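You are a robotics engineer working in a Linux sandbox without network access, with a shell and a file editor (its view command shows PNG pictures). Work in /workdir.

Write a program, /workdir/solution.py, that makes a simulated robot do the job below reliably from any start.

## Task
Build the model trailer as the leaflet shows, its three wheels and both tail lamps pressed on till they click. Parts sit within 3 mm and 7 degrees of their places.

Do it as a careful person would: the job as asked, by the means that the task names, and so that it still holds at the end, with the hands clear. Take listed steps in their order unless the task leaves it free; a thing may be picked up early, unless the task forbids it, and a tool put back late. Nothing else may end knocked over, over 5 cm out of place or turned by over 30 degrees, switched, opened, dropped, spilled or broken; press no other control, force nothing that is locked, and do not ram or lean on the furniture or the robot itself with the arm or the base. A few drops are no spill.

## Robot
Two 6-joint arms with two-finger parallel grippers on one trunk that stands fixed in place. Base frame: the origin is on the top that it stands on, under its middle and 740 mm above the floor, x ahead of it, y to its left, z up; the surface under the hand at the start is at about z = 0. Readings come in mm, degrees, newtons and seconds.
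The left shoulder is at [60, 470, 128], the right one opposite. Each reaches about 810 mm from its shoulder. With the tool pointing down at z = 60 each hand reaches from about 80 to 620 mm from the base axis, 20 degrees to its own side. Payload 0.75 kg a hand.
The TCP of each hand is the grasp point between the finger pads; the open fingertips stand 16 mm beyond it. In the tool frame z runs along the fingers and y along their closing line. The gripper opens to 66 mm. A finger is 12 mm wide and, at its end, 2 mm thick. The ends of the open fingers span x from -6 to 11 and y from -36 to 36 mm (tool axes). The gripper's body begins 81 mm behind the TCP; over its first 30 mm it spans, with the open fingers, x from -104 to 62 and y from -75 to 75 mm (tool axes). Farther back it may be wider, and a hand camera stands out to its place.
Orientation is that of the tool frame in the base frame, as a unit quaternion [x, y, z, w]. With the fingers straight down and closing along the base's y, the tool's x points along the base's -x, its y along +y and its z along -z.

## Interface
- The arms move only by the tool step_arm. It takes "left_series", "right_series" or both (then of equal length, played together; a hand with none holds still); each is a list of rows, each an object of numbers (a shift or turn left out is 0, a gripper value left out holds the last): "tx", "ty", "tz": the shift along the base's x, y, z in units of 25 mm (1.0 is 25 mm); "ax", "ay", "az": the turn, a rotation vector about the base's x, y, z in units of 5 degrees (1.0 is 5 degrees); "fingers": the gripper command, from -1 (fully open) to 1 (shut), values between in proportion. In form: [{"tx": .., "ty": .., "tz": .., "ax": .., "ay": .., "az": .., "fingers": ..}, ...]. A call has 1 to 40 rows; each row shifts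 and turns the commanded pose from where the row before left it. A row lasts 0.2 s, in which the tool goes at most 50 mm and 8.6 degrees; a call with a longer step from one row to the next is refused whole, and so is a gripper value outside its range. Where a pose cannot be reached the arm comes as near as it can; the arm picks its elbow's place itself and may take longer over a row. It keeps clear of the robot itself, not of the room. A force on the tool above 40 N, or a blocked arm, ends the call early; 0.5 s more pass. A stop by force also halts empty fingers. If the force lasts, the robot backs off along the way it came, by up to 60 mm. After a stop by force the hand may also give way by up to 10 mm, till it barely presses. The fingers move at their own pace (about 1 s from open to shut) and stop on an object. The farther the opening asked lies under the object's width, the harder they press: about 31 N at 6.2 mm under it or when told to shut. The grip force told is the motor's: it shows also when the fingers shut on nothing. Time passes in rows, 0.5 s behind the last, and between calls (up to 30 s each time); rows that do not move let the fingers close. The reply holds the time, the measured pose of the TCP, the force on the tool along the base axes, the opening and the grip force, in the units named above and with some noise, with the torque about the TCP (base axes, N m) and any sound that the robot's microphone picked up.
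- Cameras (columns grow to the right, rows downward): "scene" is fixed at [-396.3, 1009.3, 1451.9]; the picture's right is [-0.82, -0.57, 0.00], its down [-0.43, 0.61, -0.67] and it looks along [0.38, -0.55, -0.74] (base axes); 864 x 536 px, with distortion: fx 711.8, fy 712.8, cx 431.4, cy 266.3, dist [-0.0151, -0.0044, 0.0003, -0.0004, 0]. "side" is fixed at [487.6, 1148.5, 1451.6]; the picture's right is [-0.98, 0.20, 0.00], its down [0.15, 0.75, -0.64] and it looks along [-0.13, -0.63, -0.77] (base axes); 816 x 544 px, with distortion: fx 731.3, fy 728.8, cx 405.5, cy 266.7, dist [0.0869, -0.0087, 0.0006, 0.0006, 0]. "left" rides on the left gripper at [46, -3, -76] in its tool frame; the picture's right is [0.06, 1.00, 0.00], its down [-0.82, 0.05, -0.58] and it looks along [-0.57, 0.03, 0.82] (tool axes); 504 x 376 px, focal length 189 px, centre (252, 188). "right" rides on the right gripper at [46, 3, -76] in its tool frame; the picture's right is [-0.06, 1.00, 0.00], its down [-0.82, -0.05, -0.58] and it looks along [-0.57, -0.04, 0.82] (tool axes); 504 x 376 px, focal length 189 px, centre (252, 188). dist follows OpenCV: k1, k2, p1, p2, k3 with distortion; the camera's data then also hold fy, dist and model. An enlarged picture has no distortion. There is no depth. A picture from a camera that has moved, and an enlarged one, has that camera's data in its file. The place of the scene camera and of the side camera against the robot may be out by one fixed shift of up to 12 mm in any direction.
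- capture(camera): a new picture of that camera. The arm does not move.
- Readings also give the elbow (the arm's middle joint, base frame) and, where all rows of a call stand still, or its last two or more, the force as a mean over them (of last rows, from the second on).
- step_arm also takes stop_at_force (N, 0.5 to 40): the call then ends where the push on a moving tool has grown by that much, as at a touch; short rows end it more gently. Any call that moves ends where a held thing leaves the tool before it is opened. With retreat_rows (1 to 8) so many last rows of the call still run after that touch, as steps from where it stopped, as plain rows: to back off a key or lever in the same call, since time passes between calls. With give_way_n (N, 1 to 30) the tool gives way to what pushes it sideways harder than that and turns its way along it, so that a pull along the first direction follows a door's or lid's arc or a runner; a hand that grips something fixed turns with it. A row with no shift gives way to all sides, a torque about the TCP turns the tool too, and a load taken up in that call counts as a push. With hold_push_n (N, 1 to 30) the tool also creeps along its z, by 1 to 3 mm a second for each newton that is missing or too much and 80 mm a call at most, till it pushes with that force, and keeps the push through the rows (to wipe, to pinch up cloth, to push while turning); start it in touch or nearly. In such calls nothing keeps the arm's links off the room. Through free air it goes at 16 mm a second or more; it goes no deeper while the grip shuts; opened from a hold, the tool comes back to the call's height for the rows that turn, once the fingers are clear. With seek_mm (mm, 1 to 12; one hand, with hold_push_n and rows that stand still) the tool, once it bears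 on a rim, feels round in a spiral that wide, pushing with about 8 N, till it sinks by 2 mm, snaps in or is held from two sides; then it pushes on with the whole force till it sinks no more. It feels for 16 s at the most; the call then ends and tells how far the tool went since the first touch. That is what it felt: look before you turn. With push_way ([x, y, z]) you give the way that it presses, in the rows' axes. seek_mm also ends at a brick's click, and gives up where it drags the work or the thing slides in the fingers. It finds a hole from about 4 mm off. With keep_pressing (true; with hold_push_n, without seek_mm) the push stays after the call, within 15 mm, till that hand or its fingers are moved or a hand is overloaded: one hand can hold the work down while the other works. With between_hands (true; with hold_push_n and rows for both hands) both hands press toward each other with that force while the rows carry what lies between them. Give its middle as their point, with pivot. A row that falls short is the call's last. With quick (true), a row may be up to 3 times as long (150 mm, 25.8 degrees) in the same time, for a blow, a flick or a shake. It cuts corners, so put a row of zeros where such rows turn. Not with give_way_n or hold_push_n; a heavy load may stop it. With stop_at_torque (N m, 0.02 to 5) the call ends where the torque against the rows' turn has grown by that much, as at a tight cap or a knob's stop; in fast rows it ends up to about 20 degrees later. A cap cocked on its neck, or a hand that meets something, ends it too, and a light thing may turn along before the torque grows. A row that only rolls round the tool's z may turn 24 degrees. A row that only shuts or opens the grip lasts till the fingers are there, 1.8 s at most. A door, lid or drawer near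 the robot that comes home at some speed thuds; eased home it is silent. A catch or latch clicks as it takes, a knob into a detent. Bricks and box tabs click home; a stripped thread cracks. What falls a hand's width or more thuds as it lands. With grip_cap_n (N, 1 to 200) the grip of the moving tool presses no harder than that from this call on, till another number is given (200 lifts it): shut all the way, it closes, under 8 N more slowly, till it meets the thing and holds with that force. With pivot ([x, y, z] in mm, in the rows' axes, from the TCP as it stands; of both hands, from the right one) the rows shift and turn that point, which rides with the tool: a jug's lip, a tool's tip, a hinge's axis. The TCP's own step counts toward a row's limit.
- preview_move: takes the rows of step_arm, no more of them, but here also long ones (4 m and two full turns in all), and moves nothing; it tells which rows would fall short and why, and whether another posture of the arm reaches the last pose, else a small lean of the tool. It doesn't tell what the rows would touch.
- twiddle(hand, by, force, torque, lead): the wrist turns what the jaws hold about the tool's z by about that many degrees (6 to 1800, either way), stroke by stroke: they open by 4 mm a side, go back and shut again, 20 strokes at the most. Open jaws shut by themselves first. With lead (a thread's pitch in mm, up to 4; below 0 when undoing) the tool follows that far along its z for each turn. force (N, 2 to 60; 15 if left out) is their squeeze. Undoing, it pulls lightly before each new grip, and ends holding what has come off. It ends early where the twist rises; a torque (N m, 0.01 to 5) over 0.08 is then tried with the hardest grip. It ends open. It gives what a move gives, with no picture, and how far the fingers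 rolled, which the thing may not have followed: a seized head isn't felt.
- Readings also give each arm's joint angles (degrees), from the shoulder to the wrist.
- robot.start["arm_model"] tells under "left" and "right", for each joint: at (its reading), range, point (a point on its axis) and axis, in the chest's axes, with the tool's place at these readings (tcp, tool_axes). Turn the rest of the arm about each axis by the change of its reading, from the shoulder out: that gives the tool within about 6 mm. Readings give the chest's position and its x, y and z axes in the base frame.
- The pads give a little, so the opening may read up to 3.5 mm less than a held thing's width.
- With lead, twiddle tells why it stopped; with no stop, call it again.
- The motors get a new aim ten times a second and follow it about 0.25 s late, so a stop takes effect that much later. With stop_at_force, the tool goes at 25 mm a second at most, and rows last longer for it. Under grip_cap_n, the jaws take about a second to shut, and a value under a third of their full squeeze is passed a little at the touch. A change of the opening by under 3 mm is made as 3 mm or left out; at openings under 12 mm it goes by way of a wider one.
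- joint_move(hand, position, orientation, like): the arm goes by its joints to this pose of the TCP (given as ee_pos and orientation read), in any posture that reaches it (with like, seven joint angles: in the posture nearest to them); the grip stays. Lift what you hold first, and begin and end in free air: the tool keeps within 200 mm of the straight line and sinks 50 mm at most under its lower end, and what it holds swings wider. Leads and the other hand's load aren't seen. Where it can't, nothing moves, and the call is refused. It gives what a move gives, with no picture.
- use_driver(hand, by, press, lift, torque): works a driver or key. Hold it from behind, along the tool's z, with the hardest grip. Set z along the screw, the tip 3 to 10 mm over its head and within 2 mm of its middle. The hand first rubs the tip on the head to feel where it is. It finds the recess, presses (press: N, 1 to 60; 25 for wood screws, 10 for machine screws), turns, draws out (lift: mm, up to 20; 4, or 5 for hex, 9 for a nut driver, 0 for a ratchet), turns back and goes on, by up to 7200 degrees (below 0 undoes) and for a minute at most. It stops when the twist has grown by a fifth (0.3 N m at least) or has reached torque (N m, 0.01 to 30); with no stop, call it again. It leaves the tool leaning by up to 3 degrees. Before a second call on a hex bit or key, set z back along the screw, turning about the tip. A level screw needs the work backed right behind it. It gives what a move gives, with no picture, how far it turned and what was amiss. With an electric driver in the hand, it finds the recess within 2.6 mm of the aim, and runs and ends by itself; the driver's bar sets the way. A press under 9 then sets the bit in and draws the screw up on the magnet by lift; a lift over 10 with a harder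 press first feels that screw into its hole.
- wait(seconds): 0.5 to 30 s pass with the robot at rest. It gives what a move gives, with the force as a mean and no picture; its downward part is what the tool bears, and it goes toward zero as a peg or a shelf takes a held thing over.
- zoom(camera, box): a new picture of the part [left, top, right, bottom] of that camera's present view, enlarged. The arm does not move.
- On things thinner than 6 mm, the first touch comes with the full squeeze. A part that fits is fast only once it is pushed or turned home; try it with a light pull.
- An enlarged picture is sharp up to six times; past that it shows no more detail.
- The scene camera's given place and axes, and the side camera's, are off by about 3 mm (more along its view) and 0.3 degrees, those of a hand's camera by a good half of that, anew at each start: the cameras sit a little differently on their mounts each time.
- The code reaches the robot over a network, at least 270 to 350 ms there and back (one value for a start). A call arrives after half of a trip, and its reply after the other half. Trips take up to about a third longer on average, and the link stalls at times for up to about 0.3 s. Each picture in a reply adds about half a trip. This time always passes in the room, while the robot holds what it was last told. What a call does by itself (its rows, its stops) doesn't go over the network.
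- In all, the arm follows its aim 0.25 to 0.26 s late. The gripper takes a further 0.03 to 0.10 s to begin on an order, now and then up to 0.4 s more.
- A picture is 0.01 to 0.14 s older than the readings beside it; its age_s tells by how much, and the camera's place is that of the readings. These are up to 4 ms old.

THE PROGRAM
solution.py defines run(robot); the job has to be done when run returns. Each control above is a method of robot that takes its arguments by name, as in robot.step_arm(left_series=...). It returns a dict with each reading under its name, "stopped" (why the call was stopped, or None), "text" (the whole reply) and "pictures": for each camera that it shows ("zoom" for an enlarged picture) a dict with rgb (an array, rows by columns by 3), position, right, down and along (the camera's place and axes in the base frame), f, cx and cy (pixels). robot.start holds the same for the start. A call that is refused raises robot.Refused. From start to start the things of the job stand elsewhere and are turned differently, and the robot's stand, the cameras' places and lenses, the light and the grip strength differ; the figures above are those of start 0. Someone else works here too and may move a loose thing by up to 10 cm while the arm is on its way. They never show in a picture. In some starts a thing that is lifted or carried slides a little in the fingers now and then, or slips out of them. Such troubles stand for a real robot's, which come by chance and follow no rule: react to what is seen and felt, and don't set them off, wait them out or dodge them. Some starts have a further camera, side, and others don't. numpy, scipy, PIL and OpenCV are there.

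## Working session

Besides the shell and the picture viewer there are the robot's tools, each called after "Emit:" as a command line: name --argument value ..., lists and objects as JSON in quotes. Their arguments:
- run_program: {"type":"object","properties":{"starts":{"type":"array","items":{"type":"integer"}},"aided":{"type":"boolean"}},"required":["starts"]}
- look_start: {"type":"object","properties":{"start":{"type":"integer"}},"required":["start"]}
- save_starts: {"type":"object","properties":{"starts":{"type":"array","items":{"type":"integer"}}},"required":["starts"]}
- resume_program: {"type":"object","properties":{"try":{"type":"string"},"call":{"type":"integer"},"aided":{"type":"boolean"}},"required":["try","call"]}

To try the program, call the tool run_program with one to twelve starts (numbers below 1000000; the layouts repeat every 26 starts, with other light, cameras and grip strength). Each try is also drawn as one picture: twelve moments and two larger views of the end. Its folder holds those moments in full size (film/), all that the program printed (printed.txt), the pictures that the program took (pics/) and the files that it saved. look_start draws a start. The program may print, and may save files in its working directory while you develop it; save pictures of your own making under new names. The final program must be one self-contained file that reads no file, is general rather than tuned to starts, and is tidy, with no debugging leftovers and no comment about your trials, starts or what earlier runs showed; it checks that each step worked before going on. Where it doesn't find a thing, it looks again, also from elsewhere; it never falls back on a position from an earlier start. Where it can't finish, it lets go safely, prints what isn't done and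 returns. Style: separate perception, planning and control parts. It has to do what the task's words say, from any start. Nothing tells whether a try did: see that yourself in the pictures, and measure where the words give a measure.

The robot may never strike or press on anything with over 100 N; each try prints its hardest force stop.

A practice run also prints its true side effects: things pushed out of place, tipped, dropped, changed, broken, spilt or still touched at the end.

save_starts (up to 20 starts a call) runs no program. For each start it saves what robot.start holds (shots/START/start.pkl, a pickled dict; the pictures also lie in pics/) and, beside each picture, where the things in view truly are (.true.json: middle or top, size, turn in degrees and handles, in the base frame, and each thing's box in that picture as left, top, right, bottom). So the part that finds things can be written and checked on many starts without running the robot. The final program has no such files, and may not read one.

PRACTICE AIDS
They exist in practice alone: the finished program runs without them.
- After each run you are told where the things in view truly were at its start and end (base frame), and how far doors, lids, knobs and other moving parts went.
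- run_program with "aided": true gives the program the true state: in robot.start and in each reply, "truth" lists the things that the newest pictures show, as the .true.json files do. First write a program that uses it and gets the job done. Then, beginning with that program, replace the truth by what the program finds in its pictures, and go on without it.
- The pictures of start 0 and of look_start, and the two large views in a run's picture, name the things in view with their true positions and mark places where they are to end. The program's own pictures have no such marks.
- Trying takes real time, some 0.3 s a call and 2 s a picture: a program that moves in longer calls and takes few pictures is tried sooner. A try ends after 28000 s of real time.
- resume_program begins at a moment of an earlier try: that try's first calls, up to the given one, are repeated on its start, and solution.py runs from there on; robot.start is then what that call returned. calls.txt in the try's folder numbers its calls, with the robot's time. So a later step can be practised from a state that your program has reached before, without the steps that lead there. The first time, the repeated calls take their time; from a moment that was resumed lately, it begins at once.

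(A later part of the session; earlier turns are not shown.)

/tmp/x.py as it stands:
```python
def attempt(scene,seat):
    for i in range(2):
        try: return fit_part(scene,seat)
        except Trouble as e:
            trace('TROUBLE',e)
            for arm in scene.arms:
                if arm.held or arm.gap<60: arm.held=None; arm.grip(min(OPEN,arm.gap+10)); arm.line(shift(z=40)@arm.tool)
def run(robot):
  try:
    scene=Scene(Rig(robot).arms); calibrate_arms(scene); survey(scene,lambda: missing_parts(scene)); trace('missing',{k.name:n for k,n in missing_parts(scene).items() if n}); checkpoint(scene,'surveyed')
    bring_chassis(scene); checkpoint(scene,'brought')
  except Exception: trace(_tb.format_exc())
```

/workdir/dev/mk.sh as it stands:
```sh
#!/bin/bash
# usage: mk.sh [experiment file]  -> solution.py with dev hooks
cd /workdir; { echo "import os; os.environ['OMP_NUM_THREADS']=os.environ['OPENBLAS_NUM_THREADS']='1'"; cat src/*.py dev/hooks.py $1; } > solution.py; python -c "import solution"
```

```bash
cd /workdir && ls && wc -l src/* dev/* && cat dev/mk.sh && cat /tmp/x.py && cat dev/hooks.py
```

```text
dev
pics
runs
shots
solution.py
src
start0
    106 src/00_head.py
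     51 src/05_kin.py
    153 src/10_shape.py
     78 src/12_models.py
    124 src/14_parts.py
    279 src/20_vision.py
     77 src/25_calib.py
    123 src/28_detect.py
    172 src/30_eyes.py
    160 src/40_control.py
    100 src/42_routes.py
    192 src/44_grasps.py
    270 src/50_handling.py
     27 src/60_job.py
      0 dev/__pycache__
     85 dev/dv.py
      1 dev/g.pkl
     73 dev/hooks.py
      8 dev/jl.py
     93 dev/lib0.py
     19 dev/meas.py
      3 dev/mk.sh
      3 dev/o.sh
     37 dev/pm.py
     15 dev/show.py
      6 dev/sub.py
      7 dev/truth.py
     17 dev/view.py
   2279 totalwc: dev/__pycache__: Is a directory
```

```bash
cd /workdir && cat src/00_head.py src/05_kin.py src/40_control.py src/42_routes.py
```

```text
"""Builds the model trailer with two soft arms, guided by their hand cameras.

The file has five parts: geometry, the shapes of the things, perception, control
of the arms, and planning with the steps of the leaflet. Lengths are in mm and
angles in degrees; a pose is a 4 x 4 matrix.
"""
import copy
import functools
import itertools

import cv2
import numpy as np
from scipy.spatial.distance import cdist
from scipy.spatial.transform import Rotation

cv2.setNumThreads(1)

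# =============================================================================
# Geometry
# =============================================================================

RAD = np.pi / 180
X, Y, Z = np.eye(3)


def unit(v):
    v = np.asarray(v, float)
    return v / np.maximum(np.linalg.norm(v, axis=-1, keepdims=True), 1e-12)


def norm(v):
    return float(np.linalg.norm(v))


def wrap(angle, period=360):
    return (angle + period / 2) % period - period / 2


def pose(rotation=None, position=(0, 0, 0)):
    T = np.eye(4)
    if rotation is not None:
        T[:3, :3] = rotation
    T[:3, 3] = position
    return T


def shift(x=0., y=0., z=0.):
    return pose(None, (x, y, z))


def turn(rotvec):
    return pose(cv2.Rodrigues(np.asarray(rotvec, float) * RAD)[0])


def rot_x(angle):
    return turn(X * angle)


def rot_y(angle):
    return turn(Y * angle)


def rot_z(angle):
    return turn(Z * angle)


def inv(T):
    return pose(T[:3, :3].T, -T[:3, :3].T @ T[:3, 3])


def apply(T, points):
    return np.asarray(points, float) @ T[:3, :3].T + T[:3, 3]


def yaw_of(T):
    return np.arctan2(T[1, 0], T[0, 0]) / RAD


def angle_between(a, b):
    return np.arccos(np.clip(unit(a) @ unit(b), -1, 1)) / RAD


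def nudged(T, step):
    """T shifted by step[:3] and turned about its own origin by step[3:] (outer axes)."""
    return pose(turn(step[3:])[:3, :3] @ T[:3, :3], T[:3, 3] + step[:3])


def difference(A, B):
    """The step that nudges pose A to pose B."""
    rotvec = Rotation.from_matrix(B[:3, :3] @ A[:3, :3].T).as_rotvec(degrees=True)
    return np.concatenate([B[:3, 3] - A[:3, 3], rotvec])


def aligning(a, b):
    """The shortest turn that takes direction a to direction b."""
    axis = np.cross(unit(a), unit(b))
    if norm(axis) < 1e-9:
        axis = np.cross(a, X if abs(unit(a)[0]) < 0.9 else Y)
    return turn(unit(axis) * angle_between(a, b))


def level(T, z=0.):
    """T set upright on a surface at height z."""
    return shift(T[0, 3], T[1, 3], z) @ rot_z(yaw_of(T))


# =============================================================================
# The arm's build
# =============================================================================

JOINT_AXES = (Z, Y, Y, Z, Y, Z)
LINKS = [shift(*p) for p in ((0, 0, 0), (59.55, 0, 300), (0, 0, 300), (0, 0, 0), (0, 0, 0), (0, 0, 199.7))]
# The joints' ranges, less the stretched elbow and the straight wrist.
JOINT_RANGES = np.array([(-170, 170), (-100, 66), (30, 172), (-170, 170), (12, 122), (-171, 171)])


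def chain(shoulder, q):
    """The tool's pose at these joint angles, with each joint's place and axis."""
    T, places, axes = shift(*shoulder), [], []
    for angle, axis, link in zip(q, JOINT_AXES, LINKS):
        places.append(T[:3, 3])
        axes.append(T[:3, :3] @ axis)
        T = T @ turn(axis * angle) @ link
    return T, np.array(places), np.array(axes)


def joints_for(shoulder, T):
    """The joint angles that give this tool pose, or come nearest to it."""
    wrist = apply(T, -LINKS[5][:3, 3]) - shoulder
    upper, fore = norm(LINKS[1][:3, 3]), LINKS[2][2, 3]
    crank = np.arcsin(LINKS[1][0, 3] / upper)
    bend = np.arccos(np.clip((wrist @ wrist - upper ** 2 - fore ** 2) / (2 * upper * fore), -1, 0.99))
    lean = np.arctan2(norm(wrist[:2]), wrist[2]) - np.arctan2(fore * np.sin(bend), upper + fore * np.cos(bend))
    q = np.array([np.arctan2(wrist[1], wrist[0]), lean - crank, bend + crank]) / RAD
    M = (rot_z(q[0]) @ rot_y(q[1] + q[2])).T @ T
    hand = np.arctan2(M[1, 2], M[0, 2]), np.arccos(np.clip(M[2, 2], -1, 1)), np.arctan2(M[2, 1], -M[2, 0])
    return np.concatenate([q, np.array(hand) / RAD])


def leeway(shoulder, q):
    """About how far the joints may turn till one is at its end or the elbow is beyond the table."""
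    x, y, _ = shoulder + apply(rot_z(q[0]) @ rot_y(q[1]), LINKS[1][:3, 3])
    return min((q - JOINT_RANGES[:, 0]).min(), (JOINT_RANGES[:, 1] - q).min(), (535 - abs(y)) / 5, (x + 80) / 5)


def joint_loads(shoulder, q, force=np.zeros(3)):
    """The torques (N m) of the arm's weight on its joints, and those that a force of the tool takes."""
    T, places, axes = chain(shoulder, q)

    def torques(point, load, count=6):
        return (np.cross(point - places, load) * axes).sum(1) / 1000 * (np.arange(6) < count)

    weight = (torques(apply(T, -110 * Z), -8.8 * Z) + torques(places[2:4].mean(0), -6.4 * Z, 3)
              + torques((places[1] + 2 * places[2]) / 3, -7.8 * Z, 2))
    return weight, torques(apply(T, 10 * Z), force)


# =============================================================================
# Control: moving soft arms with friction to where they should be
# =============================================================================

OPEN = 66.
SOFTNESS = np.array([0.3, 0.17, 0.15, 0.8, 0.7, 2.])
FRICTION = np.array([0.28, 0.27, 0.33, 0.15, 0.12, 0.42])
FRICTION_PER_LOAD = 0.07
SURE_FRICTION = np.array([0.8, 0.85, 0.8, 0.5, 0.35, 0.6])
FINE = np.array([False, True, False, True, True, True])


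def finger_order(gap):
    return float(np.clip(1 - 2 * gap / OPEN, -1, 1))


class Rig:
    """The link to the robot; every reply brings both arms up to date."""

    def __init__(self, robot):
        self.robot = robot
        self.left, self.right = self.arms = Arm(self, "left", 1), Arm(self, "right", -1)
        self.left.other, self.right.other = self.right, self.left
        self.clicks = 0
        for arm in self.arms:
            arm.relax()

    def call(self, tool, **arguments):
        try:
            reply = getattr(self.robot, tool)(**arguments)
        except self.robot.Refused as refusal:
            raise Trouble(f"{tool} was refused: {refusal}") from refusal
        if "left_ee_pos" in reply:
            for arm in self.arms:
                arm.note(reply)
        self.clicks += "click" in reply["text"].lower()
        return reply

    def step(self, rows):
        """Plays the rows of one arm, or as many of both."""
        stopped = self.call("step_arm", **{f"{arm.name}_series": [row for row, _ in rows[arm]] for arm in rows})["stopped"]
        for arm in rows:
            arm.aim = rows[arm][-1][1]
            if stopped:
                arm.relax()
        if stopped:
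            raise Trouble(f"the robot stopped: {stopped}")


class Arm:
    """One arm. q holds the joint angles as read and aim those last commanded; poses are true ones,
    as far as the calibration knows the errors of the readings."""

    def __init__(self, rig, name, side):
        self.rig, self.name, self.side = rig, name, side
        self.other = self.held = None
        self.shoulder = np.array([60., 470. * side, 128.])
        self.note(rig.robot.start)
        self.aim = self.q
        self.lens = View(rig.robot.start["pictures"][name])
        self.cast, self.outlook = self.lens.grey(), np.eye(4)
        self.calibration = Calibration(self.shoulder, inv(chain(self.shoulder, self.q)[0]) @ self.lens.given)

    def note(self, reply):
        def reading(what):
            return np.array(reply[f"{self.name}_{what}"], float)

        read = pose(Rotation.from_quat(reading("orientation")).as_matrix(), reading("ee_pos"))
        self.q = joints_for(self.shoulder, read)
        self.gap = float(reading("finger_gap"))
        self.force = reading("contact_force")

    @property
    def tool(self):
        return self.calibration.tool(self.q)

    def joints(self, T):
        return self.calibration.joints(T)

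    def command(self, q, way, force=np.zeros(3)):
        """The aim that brings the joints to q when they move this way (-1 to 1 each)."""
        weight, push = joint_loads(self.shoulder, q, force)
        band = FRICTION + FRICTION_PER_LOAD * np.abs(weight - push)
        return q + SOFTNESS * (push - weight) + way * band

    def rows(self, aims):
        """The rows of step_arm that take the aim through these joint angles, each with where it ends."""
        rows = []
        last, before = self.aim, chain(self.shoulder, self.aim)[0]
        for aim in aims:
            step = difference(before, chain(self.shoulder, aim)[0])
            count = int(max(norm(step[:3]) / 45, norm(step[3:]) / 8)) + 1
            for q in np.linspace(last, aim, count + 1)[1:]:
                after = chain(self.shoulder, q)[0]
                step = np.round(difference(before, after) / np.repeat([25, 5], 3), 6)
                rows.append((dict(zip(("tx", "ty", "tz", "ax", "ay", "az"), step.tolist())), q))
                before = after
            last = aim
        return rows

    def play(self, aims, gap=None):
        rows = self.rows(aims)
        if gap is not None:
            rows[0][0]["fingers"] = finger_order(gap)
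        for k in range(0, len(rows), 40):
            self.rig.step({self: rows[k:k + 40]})

    def follow(self, path, gap=None, rest=1):
        """Moves through a list of joint angles, and rests there for some rows."""
        ways = np.clip(np.diff([self.q] + list(path), axis=0) / 0.02, -1, 1)
        aims = [self.command(q, way) for q, way in zip(path, ways)]
        self.way = ways[-1]
        self.play(aims + aims[-1:] * rest, gap)

    def line(self, *goals, step=10.):
        """Moves the tool straight from pose to pose, by so many mm a row."""
        path = []
        for start, goal in zip((self.tool, *goals), goals):
            way = difference(start, goal)
            count = int(max(norm(way[:3]) / step, norm(way[3:]) / 6)) + 1
            shares = [min(0.5 / count, 1.5 / (norm(way) + 1e-6))] + list(np.arange(1, count + 1) / count)
            path += [self.joints(nudged(start, way * share)) for share in shares]
        self.follow(path)

    def inch(self, point, *steps):
        """Nudges a point of the tool by small steps, one after the other. The base and the elbow,
        whose steps are coarse, are left stuck in their friction."""
        _, places, axes = chain(self.shoulder, self.q + self.calibration.errors[Calibration.JOINTS])
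        slopes = np.hstack([np.cross(axes, point - places) * RAD, 0.2 * axes])[FINE].T
        band = self.command(self.q, 1) - self.command(self.q, 0)
        aims = [self.aim]
        for step in steps:
            change = np.zeros(6)
            change[FINE] = np.linalg.lstsq(slopes, step * np.repeat([1, 0.2], 3), rcond=None)[0]
            way = np.clip(self.way + change / (0.15 * band + 0.03), -1, 1) * FINE
            aims.append(aims[-1] + change + band * (way - self.way) * np.where(FINE, SURE_FRICTION, 1))
            self.way = way
        self.play(aims[1:] + aims[-1:])

    def pushing(self, goal, forces):
        """The aims that press toward a pose with each of these forces."""
        q = self.joints(goal)
        self.way = np.clip((self.joints(shift(*unit(forces[-1])) @ goal) - q) / 0.03, -1, 1)
        return [self.command(q, self.way, force) for force in forces]

    def set_aim(self, aim):
        T = chain(self.shoulder, aim)[0]
        self.rig.call("joint_move", hand=self.name, position=T[:3, 3].tolist(),
                      orientation=Rotation.from_matrix(T[:3, :3]).as_quat().tolist())
        self.aim = aim

    def relax(self):
        """Sets the aim anew, so that the arm stays where it is and presses on nothing."""
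        self.way = np.zeros(6)
        self.set_aim(self.command(self.q, self.way))

    def grip(self, gap):
        self.rig.step({self: [({"fingers": finger_order(gap)}, self.aim)]})


# =============================================================================
# Planning: clear ways for the hands
# =============================================================================

DOWN = np.diag([-1., 1, -1, 1])
LOOSE_TOP = 60.


def room_shape():
    """What stands on the table besides the job: the trunk, the arms' bases and the leaflet's stand."""
    s = Shape()
    s.drum(48, 0, 1000)
    for side in (1, -1):
        s.drum(75, 0, 170, shift(60, 470 * side))
        s.drum(110, 0, 25, shift(60, 470 * side))
    s.solid([unit((1, 0, -0.4)), Y, Z], [(475, FAR), (-280, 230), (0, 340)])
    return s


ROOM = room_shape()


def lattice(*ticks):
    return np.array(list(itertools.product(*ticks)), float)


HAND_POINTS = np.vstack([lattice((-25, 25), (-75, -40, 0, 40, 75), (-81, -111)),
                         lattice((-104, -65), (-30, 0, 30), (-85, -140)),
                         lattice((62,), (-15, 15), (-70, -111)),
                         lattice((-35, 35), (-35, 35), (-150, -190, -230))])


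@functools.lru_cache(64)
def finger_points(gap, backs=(0, 3, 7, 12, 18, 25, 33, 42, 52, 62)):
    corners = np.array([finger_corners(back) for back in backs])
    points = np.concatenate([corners + share * (corners[:, ::-1] - corners) for share in (0, 0.2, 0.4)])
    points = points.reshape(-1, 3) + Y * gap / 2
    return np.vstack([points, points * (1, -1, 1)])


def hand_points(gap):
    return np.vstack([HAND_POINTS, finger_points(gap, (0, 30, 60))[::3]])


def within_reach(arm, T, reach=594.):
    """T, drawn toward the shoulder as far as the arm's length asks."""
    wrist = apply(T, -LINKS[5][:3, 3]) - arm.shoulder
    excess = norm(wrist[:2]) - np.sqrt(max(reach ** 2 - wrist[2] ** 2, 0))
    return shift(*-max(excess, 0) * unit(wrist[:2])) @ T


def elbow_room(arm, T, load=()):
    """How far the hand at T, with these points of its load, is from the room and the other hand."""
    points = apply(T, np.vstack([hand_points(arm.gap), *load]))
    others = apply(arm.other.tool, hand_points(arm.other.gap))
    return min(ROOM.clearance(points).min(), cdist(points, others).min() - 15)


def viewpoint(arm, target, bearing, slant, distance, roll=0., offset=20.):
    """The tool pose whose camera sees a target at offset degrees from the fingers' direction. It
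    looks slant degrees off the vertical and bearing degrees off the line from the shoulder."""
    line = np.asarray(target, float) - arm.shoulder
    sight = rot_z(np.arctan2(line[1], line[0]) / RAD + bearing) @ rot_y(-slant) @ DOWN @ rot_z(roll)
    return shift(*target) @ sight @ shift(z=-distance) @ rot_y(offset) @ shift(*-arm.calibration.mount[:3, 3])


def route(arm, goal, floor, load=()):
    """Joint angles that lead to a pose: up till everything is above floor, across, and down."""
    points = np.vstack([hand_points(OPEN), *load])

    def raised(T, height):
        return within_reach(arm, shift(z=max(0, height - apply(T, points)[:, 2].min())) @ T)

    def rise(T, height):
        lift = raised(T, height)[2, 3] - T[2, 3]
        return [arm.joints(within_reach(arm, shift(z=z) @ T)) for z in np.linspace(0, lift, int(lift / 20 + 1.99))[1:]]

    def sweep(a, b, height):
        count = int((np.abs(b - a) / (4, 4, 5, 7, 7, 7)).max()) + 1
        path = []
        for q in np.linspace(a, b, count + 1)[1:]:
            higher = arm.joints(raised(arm.calibration.tool(q), height - 3))
            path.append(q + wrap(higher - q))
        return path

    best = None
    for height, tuck in ((0, 0), (0, 25), (50, 0), (50, 25), (50, 45), (120, 45)):
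        up = [arm.q] + rise(arm.tool, floor + height)
        down = rise(goal, floor + height)[::-1] + [arm.joints(goal)]
        middle = (up[-1] + down[0]) / 2 + np.array([0, -0.8, 1, 0, -0.2, 0]) * tuck
        across = sweep(up[-1], middle, floor + height) + sweep(middle, down[0], floor + height)
        room = [min(elbow_room(arm, arm.calibration.tool(q), load), 15 + 5 * leeway(arm.shoulder, q))
                for q in [up[-1]] + across]
        if best is None or min(room) > best[0]:
            best = min(room), up[1:] + across + down[1:]
        if min(room) >= min(15, room[0], room[-1]) - 1:
            break
    return best[1]
```

```bash
cd /workdir && cat dev/mk.sh; cat /tmp/x.py; cat dev/hooks.py; cat src/44_grasps.py
```

```text
#!/bin/bash
# usage: mk.sh [experiment file]  -> solution.py with dev hooks
cd /workdir; { echo "import os; os.environ['OMP_NUM_THREADS']=os.environ['OPENBLAS_NUM_THREADS']='1'"; cat src/*.py dev/hooks.py $1; } > solution.py; python -c "import solution"
def attempt(scene,seat):
    for i in range(2):
        try: return fit_part(scene,seat)
        except Trouble as e:
            trace('TROUBLE',e)
            for arm in scene.arms:
                if arm.held or arm.gap<60: arm.held=None; arm.grip(min(OPEN,arm.gap+10)); arm.line(shift(z=40)@arm.tool)
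def run(robot):
  try:
    scene=Scene(Rig(robot).arms); calibrate_arms(scene); survey(scene,lambda: missing_parts(scene)); trace('missing',{k.name:n for k,n in missing_parts(scene).items() if n}); checkpoint(scene,'surveyed')
    bring_chassis(scene); checkpoint(scene,'brought')
  except Exception: trace(_tb.format_exc())
# development hooks: appended to the sources for practice runs only
import os as _os, pickle as _pickle, time as _time, traceback as _tb
np.set_printoptions(precision=2,suppress=True,linewidth=220)
_S=dict(n=0,t=0.,pic=0,t0=_time.time(),truth={},k=0)
def _fmt(a):
    if isinstance(a,(float,np.floating)): return f'{a:.2f}'
    return str(a)
def trace(*a,view=None,items=(),views=(),dump=None):
    tag=''
    vs=([view] if view is not None else [])+list(views)
    if vs or dump is not None:
        _os.makedirs('ov',exist_ok=True); _S['k']+=1; tag=f" [ov{_S['k']}]"
    if vs:
        ims=[]
        for v in vs:
            im=(255*(v.rgb/255.)**0.65).astype(np.uint8)
            for shape,T in items:
                o=Outline(shape,T,v.moved(v.T,[s for s in v.screens if s[0] is not shape]),[(s,U,0.) for s,U in items if U is not T])
                if len(o.places)==0: continue
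                o.measure(T,4); e,t=o.match(T,1.0)
                for p,w in zip(o.origin,t): cv2.circle(im,(int(p[0]*16),int(p[1]*16)),12,(0,255,0) if w>0.5 else (255,0,0),-1,cv2.LINE_AA,4)
            ims.append(cv2.resize(im,(504,376)))
        cv2.imwrite(f"ov/{_S['k']}.jpg",np.hstack(ims)[...,::-1])
    if vs or dump is not None:
        _pickle.dump(dict(a=[_fmt(x) for x in a],views=[(v.pic,v.T,[(U,g) for s,U,g in v.screens[:6]]) for v in vs],more=[[(s.normals,s.bounds,U,g) for s,U,g in v.screens[6:]] for v in vs],poses=[T for s,T in items],dump=dump,casts=[v.cast for v in vs]),open(f"ov/{_S['k']}.pkl",'wb'))
    open('out.txt','a').write(f"#{_S['n']} {_S['t']:.0f}s "+' '.join(_fmt(x) for x in a)+tag+'\n')
_call=Rig.call
def _logged(self,tool,**kw):
    _S['n']+=1
    try: r=_call(self,tool,**kw)
    except Trouble as e: trace('REFUSED',e); raise
    _S['t']=r.get('time',_S['t'])
    for t in r.get('truth') or []: _S['truth'].setdefault(t['name'],{})[_S['n']]=_S['truth'].get(t['name'],{}).get(_S['n'],[])+[t]
    for p in (r.get('pictures') or {}).values():
        _S['pic']+=1; _os.makedirs('raw',exist_ok=True); p['pic']=_S['pic']
        q=dict(p); q['rgb']=cv2.imencode('.png',np.asarray(p['rgb']))[1]; q['truth']=r.get('truth'); _pickle.dump(q,open(f"raw/{_S['pic']}.pkl",'wb'))
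    extra=[l for l in r['text'].split('\n') if not l.startswith(('time','left_','right_','chest','taken','truth','left joints','right joints','stopped in','stops so'))]
    if (extra or r['stopped']) and tool not in('zoom','capture'): trace('TEXT',r['stopped'],' | '.join(extra)[:400])
    if 'left_ee_pos' in r:
        with open('log.pkl','ab') as f: _pickle.dump((_S['n'],tool,kw,{k:v for k,v in r.items() if k not in('pictures','truth','text')}),f)
    return r
Rig.call=_logged
_vinit=View.__init__
def _vi(self,p,*a): _vinit(self,p,*a); self.pic=p.get('pic')
View.__init__=_vi
def snap(b,point,half=110,cam='side',name='snap'):
    v=View(b.rig.robot.start['pictures'][cam]) if cam in b.rig.robot.start.get('pictures',{}) else _S['fixed'][cam]
    c=v.project(point); h=half*v.f/norm(v.T[:3,3]-point)
    r=b.rig.call('zoom',camera=cam,box=[c[0]-1.34*h,c[1]-h,c[0]+1.34*h,c[1]+h]); trace(name,view=View(r['pictures']['zoom']))
def record(*a):
    with open('moves.pkl','ab') as f: _pickle.dump((_S['n'],)+a,f)
class _P(_pickle.Pickler):
    def persistent_id(self,o):
        if isinstance(o,Kind): return ('kind',o.name)
        if isinstance(o,Seat) and o in LEAFLET: return ('seat',o.name)
        if isinstance(o,type) and o.__name__ in globals() and globals()[o.__name__] is o and o.__module__==__name__: return ('class',o.__name__)
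        if o is CHASSIS: return ('class','CHASSIS')
        if o is _S.get('robot'): return ('robot','')
class _U(_pickle.Unpickler):
    def persistent_load(self,p):
        if p[0]=='kind': return [k for k in globals().values() if isinstance(k,Kind) and k.name==p[1]][0]
        if p[0]=='seat': return [k for k in LEAFLET if k.name==p[1]][0]
        return globals()[p[1]] if p[0]=='class' else _S.get('robot')
def checkpoint(b,name):
    rig=b.arms[0].rig; _S['robot']=rig.robot; _os.makedirs('cp',exist_ok=True)
    _S.setdefault('fixed',{c:View(p) for c,p in rig.robot.start.get('pictures',{}).items() if c in('side','scene')})
    for v in list(_S['fixed'].values())+[a.lens for a in rig.arms]: v.rgb=v.smooth=v.tones=None
    with open(f"cp/{_S['n']}.pkl",'wb') as f: _P(f).dump((b,{k:_S[k] for k in('n','t','fixed','truth')}))
    trace('CHECKPOINT',name)
def restore(robot,run,n):
    _S['robot']=robot
    b,s=_U(open(f'/workdir/runs/{run}/cp/{n}.pkl','rb')).load(); _S.update(s); return b
_NAMES={'wheel':'trailer wheel','mudguard':'trailer mudguard','tool chest':'model tool chest','jerry can':'jerry can','gas bottle':'model gas bottle','long board':'long side board','short board':'short end board','roof rack':'roof rack','tent case':'roof tent case'}
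# =============================================================================
# Planning: where the parts go and how to hold them
# =============================================================================

PINCH = np.array([3., 0., 11.])


class Seat:
    """A part's place in the chassis frame; it slides there along its own -z, over this depth."""

    def __init__(self, name, kind, T, depth, clicks=False):
        self.name, self.kind, self.T, self.depth, self.clicks = name, kind, T, depth, clicks
        self.sideways = abs(T[2, 2]) < 0.5
        self.short = 3. if self.sideways else 0.

    def nearest(self, T):
        """The seated pose that a part at T comes to with the least turn."""
        if self.kind.round:
            return pose((aligning(T[:3, 2], self.T[:3, 2]) @ T)[:3, :3], self.T[:3, 3])
        return min((self.T @ S for S in self.kind.symmetries), key=lambda U: norm(difference(U, T)[3:]))

    def offset(self, T):
        """How far a part at T is shifted and turned off its seat, in the seat's axes."""
        return (difference(self.nearest(T), T).reshape(2, 3) @ self.T[:3, :3]).ravel()


SIDES = (("left", -1), ("right", 1))
LEAFLET = [
    *[Seat(f"{n} wheel", WHEEL, AXLE @ rot_x(-90 * s) @ shift(z=64), 11, True) for n, s in SIDES],
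    *[Seat(f"{n} mudguard", MUDGUARD, shift(8, 64 * s, 45), 10) for n, s in SIDES],
    *[Seat(f"{n} tail lamp", LAMP, shift(89, 36 * s, DECK), 8, True) for n, s in SIDES],
    Seat("tool chest", CHEST, shift(z=DECK), 6),
    *[Seat(f"{n} jerry can", CAN, shift(-99, 30.5 * s, DECK), 10) for n, s in SIDES],
    Seat("gas bottle", BOTTLE, shift(-99, 0, DECK), 10),
    Seat("spare wheel", WHEEL, shift(-144, 0, 57), 11, True),
    *[Seat(f"{n} side board", LONG_BOARD, shift(0, 43 * s, DECK), 32) for n, s in SIDES],
    *[Seat(f"{n} end board", SHORT_BOARD, shift(75 * s, 0, DECK) @ rot_z(90), 32) for n, s in (("front", -1), ("rear", 1))],
    Seat("roof rack", RACK, shift(z=79), 12),
    Seat("tent case", TENT, shift(z=87), 5),
]


class Grasp:
    """A way to hold a part; T is the tool's pose in the part's frame."""

    def __init__(self, point, closing, approach, width):
        self.point, self.width = np.array(point, float), width
        self.T = pose(np.array([np.cross(closing, approach), closing, approach]).T, point) @ shift(*-PINCH)

    def centred(self, H):
        """A part's pose in the tool frame after the fingers have shut on it."""
        point = apply(H, self.point)
        return shift(*point * (1, 0, 1)) @ aligning(H[:3, :3] @ self.T[:3, 1], Y) @ shift(*-point) @ H


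def grasps_at(grips, angles):
    """The grasps at these grips, from above and turned by these angles about the closing axis."""
    for point, axis, width in grips:
        for angle, flip in itertools.product([0] if axis[2] else angles, (1, -1)):
            yield Grasp(point, flip * axis, -X if axis[2] else turn(axis * angle)[:3, :3] @ -Z, width)


GRASPS = {kind: [grasp for grasp in grasps_at(kind.grips, np.arange(-180, 180, 7.5))
                 if apply(inv(grasp.T), kind.points)[:, 2].min() > -50] for kind in KINDS}


def hand_room(T, gap, obstacles):
    """How far a hand at T is from obstacles, each a shape with its pose; the body counts as nearer."""
    fingers, room = finger_points(gap), 30.
    for shape, U in obstacles:
        to_shape = inv(U) @ T
        points = apply(inv(to_shape), shape.edges[:, :3])
        near = (np.abs(points[:, :2]) < (130, 100)).all(1) & (points[:, 2] < TIP + 20)
        if near.any():
            points, rounding = points[near], shape.edges[near, 12]
            points[:, 1] = np.abs(points[:, 1])
            room = min(room, shape.clearance(apply(to_shape, fingers)).min(),
                       (FINGERS[1].clearance(points - Y * gap / 2) - rounding).min(), HAND.clearance(points).min() - 12)
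    return room


def ease(arm, T, gap, obstacles, floor, ways):
    """How well a hand can stand at T and move off by each of these shifts; below 0 it cannot."""
    slant = angle_between(T[:3, 2], -Z)
    if slant > 65:
        return -100.
    poses = [T] + [shift(*way) @ T for way in ways]
    joints = [arm.joints(U) for U in poses]
    margin = min(leeway(arm.shoulder, q) for q in joints) / 2
    margin = min(margin, 4 * (apply(T, finger_points(gap))[:, 2].min() - floor), apply(T, HAND_POINTS)[:, 2].min() - floor - 15)
    if margin > 0:
        margin = min(margin, min(ROOM.clearance(apply(U, HAND_POINTS)).min() for U in poses) / 3 - 3,
                     hand_room(T, gap, obstacles))
    strain = (slant / 30) ** 2 + (max(0, 60 - joints[0][2]) / 18) ** 2 + (joints[0][5] / 130) ** 2
    return margin if margin <= 0 else 12 + min(margin, 3) + 0.1 * min(margin, 8) - strain


def pick_opening(grasp):
    return min(OPEN, grasp.width + 9)


def drop_opening(grasp):
    return grasp.width + 4


class Plan:
    """Which arm takes a part with which grasp, and the poses of the part before and after; each
    is the one among the part's symmetries that suits the grasp."""

    def __init__(self, score, arm, grasp, source, target):
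        self.score, self.arm, self.grasp, self.source, self.target = score, arm, grasp, source, target


def ways_to_pick(scene, arm, part):
    """Each grasp with which this arm can take a part up, with its ease and the part's pose."""
    obstacles = scene.obstacles(part.middle, part)
    floor = min(part.points[:, 2].min(), LEVELS[1])
    ways = []
    for grasp in GRASPS[part.kind]:
        for S in part.kind.symmetries:
            T = part.T @ S @ grasp.T
            ways.append((ease(arm, T, pick_opening(grasp), obstacles, floor, [-40 * T[:3, 2], 30 * Z]), grasp, part.T @ S))
    return list({way[1]: way for way in sorted(ways, key=lambda way: way[0]) if way[0] > 0}.values())


def way_to_put(scene, arm, kind, grasp, target, depth, but=None):
    """The ease of sliding a part over this depth to a target, and the part's best pose there."""
    obstacles = scene.obstacles(target[:3, 3], but)
    out = target[:3, 2] * (depth + 8) if depth else 10 * Z
    return max(((ease(arm, target @ S @ grasp.T, drop_opening(grasp), obstacles, 0, [out, out + 20 * Z]), target @ S)
                for S in kind.symmetries), key=lambda way: way[0])


def plan_move(scene, part, targets, depth=0):
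    """The best plan to take a part to one of these targets with one grasp, if there is any."""
    plans = []
    for arm in scene.arms:
        for score, grasp, source in ways_to_pick(scene, arm, part):
            for target in targets:
                more, best = way_to_put(scene, arm, part.kind, grasp, target, depth, part)
                if more > 0:
                    plans.append(Plan(score + 1.5 * more, arm, grasp, source, best))
    return max(plans, key=lambda plan: plan.score, default=None)


# =============================================================================
# Planning: bringing the chassis to where both arms reach all of it
# =============================================================================

WORK_POSE = shift(225, 22) @ rot_z(180)
HULL = Shape()
for corner, opposite in (((-114, -48), (96, 48)), ((-38, -76), (54, 76)), ((-210, -10), (-114, 10))):
    HULL.block((*corner, -FAR), (*opposite, FAR))
HULL_CORNERS = np.array([(-210, 0, 45), (96, 48, 45), (96, -48, 45), (96, 0, 45), (-114, 48, 45), (-114, -48, 45)])
CHASSIS_GRIPS = [((0, 0, 52.7), X, 51), ((0, 0, 52.7), Y, 35)]


def chassis_room(poses, points):
    """How near the chassis comes to these points or to the room at any of these poses."""
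    return min(min(HULL.clearance(apply(inv(T), points)).min(), ROOM.clearance(apply(T, HULL_CORNERS)).min())
               for T in poses)


def chassis_paths(start, goal, points):
    """Ways for the chassis, best first, each with its room: to a pivot, round it, and to the goal."""
    first, last = (apply(T, CHASSIS_MIDDLE)[:2] for T in (start, goal))
    yaw, swing = yaw_of(start), wrap(yaw_of(goal) - yaw_of(start))
    keys = [[(*first, 0), (*last, swing)]]
    for pivot, angle in itertools.product(grid(60, 20)[:, :2] + (285, 0), (swing, swing - 360 * np.sign(swing))):
        keys.append([(*first, 0), (*pivot, 0), (*pivot, angle), (*last, angle)])
    paths = []
    for key in np.array(keys):
        legs = [np.linspace(a, b, int((np.abs(b - a) / (12, 12, 5)).max()) + 2)[1:] for a, b in zip(key, key[1:])]
        poses = [shift(x, y) @ rot_z(yaw + angle) @ shift(*-CHASSIS_MIDDLE[:2]) for x, y, angle in np.vstack(legs)]
        paths.append((chassis_room(poses, points), poses))
    return sorted(paths, key=lambda p: 0.1 * len(p[1]) - min(p[0], 20))


def plan_chassis_move(scene, goal):
    """The arm, the grasp and the poses that bring the chassis as far toward the goal as one grip can."""
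    points = np.vstack([(FAR, 0, 0)] + [part.points[::3] for part in scene.loose if abs(part.middle[1]) < 300])
    options = []
    for rank, (room, poses) in enumerate(chassis_paths(scene.chassis, goal, points)[:6]):
        lifted = [shift(z=10 if room > 5 else LOOSE_TOP + 8) @ T for T in [scene.chassis] + poses]
        for arm, grasp in itertools.product(scene.arms, grasps_at(CHASSIS_GRIPS, (-15, 0, 15))):
            score = ease(arm, scene.chassis @ grasp.T, pick_opening(grasp), [(scene.trailer, shift(z=-3) @ scene.chassis)], 0, [45 * Z])
            count = len(list(itertools.takewhile(lambda T: leeway(arm.shoulder, arm.joints(T @ grasp.T)) > 1, lifted)))
            if score > 0 and count > 1:
                options.append((40 * count / len(lifted) + score + grasp.width / 8 - rank, arm, grasp, lifted[:count]))
    return max(options, key=lambda option: option[0])[1:] if options else None
```

```bash
cd /workdir && cat src/50_handling.py src/60_job.py
```

```text
# =============================================================================
# Control: the moves of the hands
# =============================================================================

WORK_SPOT = np.array([290., 0., DECK])
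# Views of the chassis (bearing, slant, distance, roll) that work all joints of an arm.
CALIBRATION_VIEWS = [(0, 42, 370, 0), (0, 25, 250, 0), (0, 15, 250, 90), (0, 5, 250, 155),
                     (35, 45, 290, 0), (0, 52, 270, 0), (-35, 45, 290, 0), (0, 15, 250, -90)]
# Views of the table (radius and azimuth from the shoulder, slant), the likeliest first.
SURVEY_VIEWS = [(190, 48, 0), (310, 35, 10), (390, 25, 36), (420, 22, 12), (400, 58, 20), (300, 0, 10),
                (320, 80, 25), (500, 30, 30), (500, 70, 30), (450, 0, 30), (200, 30, 20)]


def go(arm, goal, gap=None, floor=115.):
    arm.follow(route(arm, goal, floor, [arm.held.points] if arm.held else []), gap)


def park(arm):
    goal = shift(300, 400 * arm.side, 220) @ DOWN
    if norm(difference(arm.tool, goal)) > 20:
        go(arm, goal)


def watch(arm, point):
    """Lets an empty hand look at a point from its own side."""
    goal = viewpoint(arm, point, 0, 52, 260, offset=8)
    if norm(difference(arm.tool, goal)) > 25:
        go(arm, goal, OPEN, 100)


def measure_fingers(arm):
    views = []
    for gap in (20., OPEN):
        arm.grip(gap)
        views.append((look(arm, apply(arm.tool, finger_points(OPEN, (0, 10)))), gap))
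    return arm.calibration.fit_fingers(views)


def sight_chassis(scene, arm):
    """Fits of the chassis from the calibration views of one arm."""
    sightings = []
    loose = certainty(20, 5)
    for bearing, slant, distance, roll in CALIBRATION_VIEWS:
        middle = WORK_SPOT if scene.chassis is None else apply(scene.chassis, (-30, 0, DECK))
        goal = within_reach(arm, viewpoint(arm, middle, bearing * arm.side, slant, distance, roll * arm.side))
        if leeway(arm.shoulder, arm.joints(goal)) < 0 or elbow_room(arm, goal) < 25:
            continue
        go(arm, goal, OPEN)
        if scene.chassis is None:
            view = look(arm, middle + grid(220, 110))
            fit = search_chassis(scene.trailer, view, middle, 160, range(0, 360, 4), loose)
        else:
            view = look(arm, scene.chassis_points(), 5)
            fit = fit_shape(scene.trailer, scene.chassis, [view], loose, 6)
            if fit.support < 0.75:
                centre = apply(scene.chassis, CHASSIS_MIDDLE)
                fit = search_chassis(scene.trailer, view, centre, 130, yaw_of(scene.chassis) + np.arange(-60, 61, 3), loose)
        fit = fit_shape(scene.trailer, fit.T, [view], loose, 1.5)
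        trace("sight", arm.name, fit.support, fit.count, view=view, items=[(scene.trailer, fit.T)])
        if fit.support > 0.72 and fit.count > 100:
            sightings.append((arm.calibration, view, fit))
            scene.chassis = calibrate(sightings, level(fit.T))[0]
    if sightings:
        arm.cast = complex(np.mean([view.grey() for _, view, _ in sightings]))
    return sightings


def calibrate_arms(scene):
    for _ in range(3):
        sightings = []
        for arm in scene.arms:
            park(arm.other)
            park(arm)
            ok = measure_fingers(arm)
            trace("fingers", ok, arm.calibration.camera_shift)
            sightings += sight_chassis(scene, arm)
        scene.chassis, misfits = calibrate(sightings, scene.chassis)
        trace("calibrated", misfits.round(), scene.chassis[:2, 3], yaw_of(scene.chassis))
        if misfits.max() < 8:
            return


def survey(scene, missing):
    """Looks over the table with both hands till the function missing tells of no more parts to find."""
    for count, (radius, azimuth, slant) in enumerate(SURVEY_VIEWS):
        for arm in scene.arms[::-1]:
            if not any(missing().values()):
                return
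            target = apply(shift(*arm.shoulder[:2]) @ rot_z(-azimuth * arm.side), radius * X)
            go(arm, viewpoint(arm, target, 0, slant, 330, offset=10), OPEN)
            scene.spot(arm, apply(shift(*target) @ pose(arm.tool[:3, :3]), lattice((-110, 110), (-200, 200), (0,))), missing())


def bring_chassis(scene):
    """Lifts the chassis a little and sets it down in its working pose."""
    for _ in range(4):
        off = difference(scene.chassis, WORK_POSE)
        if norm(off[:2]) < 10 and abs(off[5]) < 5:
            return
        found = plan_chassis_move(scene, WORK_POSE)
        if not found:
            return
        arm, grasp, poses = found
        trace("bring", arm.name, grasp.width, grasp.T[:3, 2], len(poses), poses[-1][:3, 3], yaw_of(poses[-1]))
        park(arm.other)
        planned = scene.chassis
        go(arm, planned @ grasp.T @ shift(z=-60), OPEN)
        arm.set_aim(arm.aim)
        seen = scene.track_chassis(arm)
        if norm(difference(planned, scene.chassis)) > 8:
            continue
        arm.grip(pick_opening(grasp))
        arm.line(seen @ grasp.T @ shift(z=-15))
        arm.line(shift(z=-1) @ seen @ grasp.T, step=4)
        arm.grip(0)
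        trace("gripped chassis", arm.gap, difference(seen @ grasp.T, arm.tool))
        if abs(arm.gap - grasp.width + 1) < 3:
            hold = inv(scene.chassis) @ arm.tool
            arm.line(poses[0] @ hold, step=3)
            arm.follow([arm.joints(T @ hold) for T in poses[1:]])
            trace("carried", arm.gap, arm.force)
            arm.line(level(poses[-1], -1) @ hold, step=2)
            scene.chassis = level(poses[-1])
        arm.grip(pick_opening(grasp))
        arm.line(arm.tool @ shift(z=-60))
        arm.grip(OPEN)
        scene.track_chassis(arm)


def pick(scene, part, plan):
    arm, grasp = plan.arm, plan.grasp
    part.T = plan.source
    go(arm, part.T @ grasp.T @ shift(z=-40), OPEN)
    arm.set_aim(arm.aim)
    scene.refit(arm, part)
    if norm(difference(plan.source @ grasp.T, part.T @ grasp.T)) > 15:
        raise Trouble(f"the {part.kind.name} lies otherwise than it seemed")
    arm.grip(pick_opening(grasp))
    arm.line(part.T @ grasp.T @ shift(z=-22), part.T @ grasp.T, step=5)
    before = arm.tool
    arm.grip(0)
    trace("gripped", arm.gap, grasp.width, "miss", difference(before, part.T @ grasp.T), "moved", difference(before, arm.tool))
    if not -4 < arm.gap - grasp.width < 1.5:
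        raise Trouble(f"the grip missed the {part.kind.name}")
    arm.held = Part(part.kind, grasp.centred(inv(arm.tool) @ part.T), grasp)
    scene.loose.remove(part)
    arm.line(shift(z=25) @ arm.tool, step=5)


def seat_pose(arm, seat, chassis, out):
    """The tool's pose at which its part is so far out of its seat."""
    return chassis @ seat.nearest(inv(chassis) @ arm.tool @ arm.held.T) @ shift(z=out) @ inv(arm.held.T)


def seat_offset(arm, seat, chassis):
    return seat.offset(inv(chassis) @ arm.tool @ arm.held.T)


def enter(scene, arm, seat):
    """Lines the held part up with the mouth of its seat and slides it in a little way."""
    nose = shift(z=seat.kind.points[:, 2].min())
    chassis = scene.gauge(arm, seat)
    for attempt in range(8):
        arm.line(*(seat_pose(arm, seat, chassis, seat.depth + out) for out in (7, 2.5)), step=3)
        for count in range(5):
            chassis = scene.gauge(arm, seat)
            axis = (chassis @ seat.T)[:3, 2]
            lead = arm.tool @ arm.held.T @ nose
            miss = difference(lead, seat_pose(arm, seat, chassis, seat.depth) @ arm.held.T @ nose)
            gap = -miss[:3] @ axis
            miss[:3] += gap * axis
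            error = norm(miss[:3]) + abs(miss[3:] @ axis) * RAD * seat.kind.radius
            trace("align", miss, "gap", gap, "error", error)
            if error < 0.45 + 0.1 * count or count == 4:
                break
            arm.inch(lead[:3, 3], 0.85 * miss)
        travel = gap + min(seat.depth, 6)
        arm.inch(lead[:3, 3], *[np.concatenate([-axis * travel / 8, np.zeros(3)])] * 8)
        chassis = scene.gauge(arm, seat)
        sunk = seat.depth - seat_offset(arm, seat, chassis)[2]
        trace("ENTER", seat.name, attempt, "sunk", sunk)
        if sunk > 2.5:
            return chassis
    raise Trouble(f"the {seat.name} would not go in")


def slide_home(scene, arm, seat, chassis):
    down = -(chassis @ seat.T)[:3, 2]
    for force in (10, 18, 26) if seat.clicks else (2, 5):
        clicks = arm.rig.clicks
        goal = seat_pose(arm, seat, chassis, 0)
        if force in (2, 10):
            arm.line(goal, step=3)
        arm.play(arm.pushing(goal, np.outer((0.5, 0.7, 0.85, 1, 1), force * down)))
        trace("push", force, arm.force, arm.gap)
        chassis = scene.gauge(arm, seat)
        if arm.rig.clicks > clicks if seat.clicks else seat_offset(arm, seat, chassis)[2] < 0.8:
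            break
    arm.relax()
    return chassis


def let_go(arm):
    """Opens the fingers and draws them off; gives the pose at which the part was left."""
    held, T = arm.held, arm.tool @ arm.held.T
    arm.held = None
    arm.grip(drop_opening(held.grasp))
    arm.line(arm.tool @ shift(z=-35), step=5)
    arm.grip(OPEN)
    return T


def put_on(scene, seat, plan):
    arm = plan.arm
    hover = plan.target @ shift(z=seat.depth + 10 - seat.short) @ inv(arm.held.T)
    go(arm, shift(z=30) @ hover)
    before = scene.chassis
    arm.other.outlook = scene.track_chassis(arm.other) @ inv(scene.chassis)
    arm.outlook = np.eye(4)
    arm.set_aim(arm.aim)
    arm.line(scene.chassis @ inv(before) @ hover, step=7)
    chassis = enter(scene, arm, seat)
    checkpoint(scene, "entered " + seat.name)
    if seat.sideways:
        arm.line(seat_pose(arm, seat, chassis, seat.short), step=1.5)
    else:
        chassis = slide_home(scene, arm, seat, chassis)
    fit = scene.inspect(arm, seat, inv(chassis) @ let_go(arm))
    scene.mount(seat, fit.T)


def thumb_pose(point, way, slant):
    """The tool pose whose fingertips touch a point, leaning so far toward a level way."""
    return shift(*point) @ rot_z(np.arctan2(way[1], way[0]) / RAD) @ rot_y(-slant) @ DOWN @ shift(2, 0, -TIP)


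def press_wheels(scene):
    """Presses the two side wheels on between the hands."""
    rig = scene.arms[0].rig
    seats, goals, ways = {}, {}, {}
    for arm in scene.arms:
        seat = seats[arm] = max(LEAFLET[:2], key=lambda s: (scene.chassis @ s.T)[1, 3] * arm.side)
        wheel = scene.chassis @ scene.mounted[seat]
        ways[arm] = -(scene.chassis @ seat.T)[:3, 2]
        go(arm, thumb_pose(apply(wheel, 25 * Z), ways[arm], 32), 34)
        arm.set_aim(arm.aim)
    for arm in scene.arms:
        wheel = scene.track_chassis(arm) @ scene.mounted[seats[arm]]
        goals[arm] = thumb_pose(apply(wheel, 10 * Z), ways[arm], 32)
        arm.line(shift(*-2 * ways[arm]) @ goals[arm], step=3)
    checkpoint(scene, "at hubs")
    last = 0
    for force in (6, 12, 18, 24, 30):
        rig.step({arm: arm.rows(arm.pushing(goals[arm], np.outer(np.linspace(last, force, 6)[1:], ways[arm] - 0.06 * Z)))
                  for arm in scene.arms})
        last = force
        trace("squeeze", force, *[x for arm in scene.arms for x in (arm.force, difference(goals[arm], arm.tool)[:3])], rig.clicks,
              views=[look(a, apply(a.tool, PINCH), 50) for a in scene.arms])
        if rig.clicks >= 2:
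            break
    rig.step({arm: arm.rows(arm.pushing(goals[arm], np.outer(np.linspace(last, -3, 6)[1:], ways[arm]))) for arm in scene.arms})
    for arm in scene.arms:
        arm.line(shift(*-25 * ways[arm]) @ goals[arm], step=5)
        arm.grip(OPEN)
    for arm in scene.arms:
        scene.track_chassis(arm)
        scene.mount(seats[arm], None)
        scene.mount(seats[arm], scene.inspect(arm, seats[arm], seats[arm].T).T)


# =============================================================================
# The job
# =============================================================================

def missing_parts(scene):
    """How many parts of each kind are neither on the trailer nor known to lie somewhere."""
    known = [thing.kind for thing in [*scene.loose, *scene.mounted] + [arm.held for arm in scene.arms if arm.held]]
    return {kind: max(0, sum(seat.kind is kind for seat in LEAFLET) - known.count(kind)) for kind in KINDS}


def fit_part(scene, seat):
    parts = [part for part in scene.loose if part.kind is seat.kind]
    if not parts:
        for arm in scene.arms:
            park(arm)
        survey(scene, lambda: missing_parts(scene))
        parts = [part for part in scene.loose if part.kind is seat.kind]
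    part = max(parts, key=lambda p: abs(p.middle[1]))
    plan = plan_move(scene, part, [scene.chassis @ seat.T @ shift(z=seat.short)], seat.depth)
    if not plan:
        raise Trouble(f"no grasp takes the {part.kind.name} to its place")
    trace("=== plan", seat.name, plan.arm.name, plan.score, plan.grasp.width, plan.grasp.T[:3, 2], plan.arm.joints(plan.target @ plan.grasp.T).round())
    watch(plan.arm.other, plan.target[:3, 3] + 15 * Z)
    pick(scene, part, plan)
    put_on(scene, seat, plan)
```

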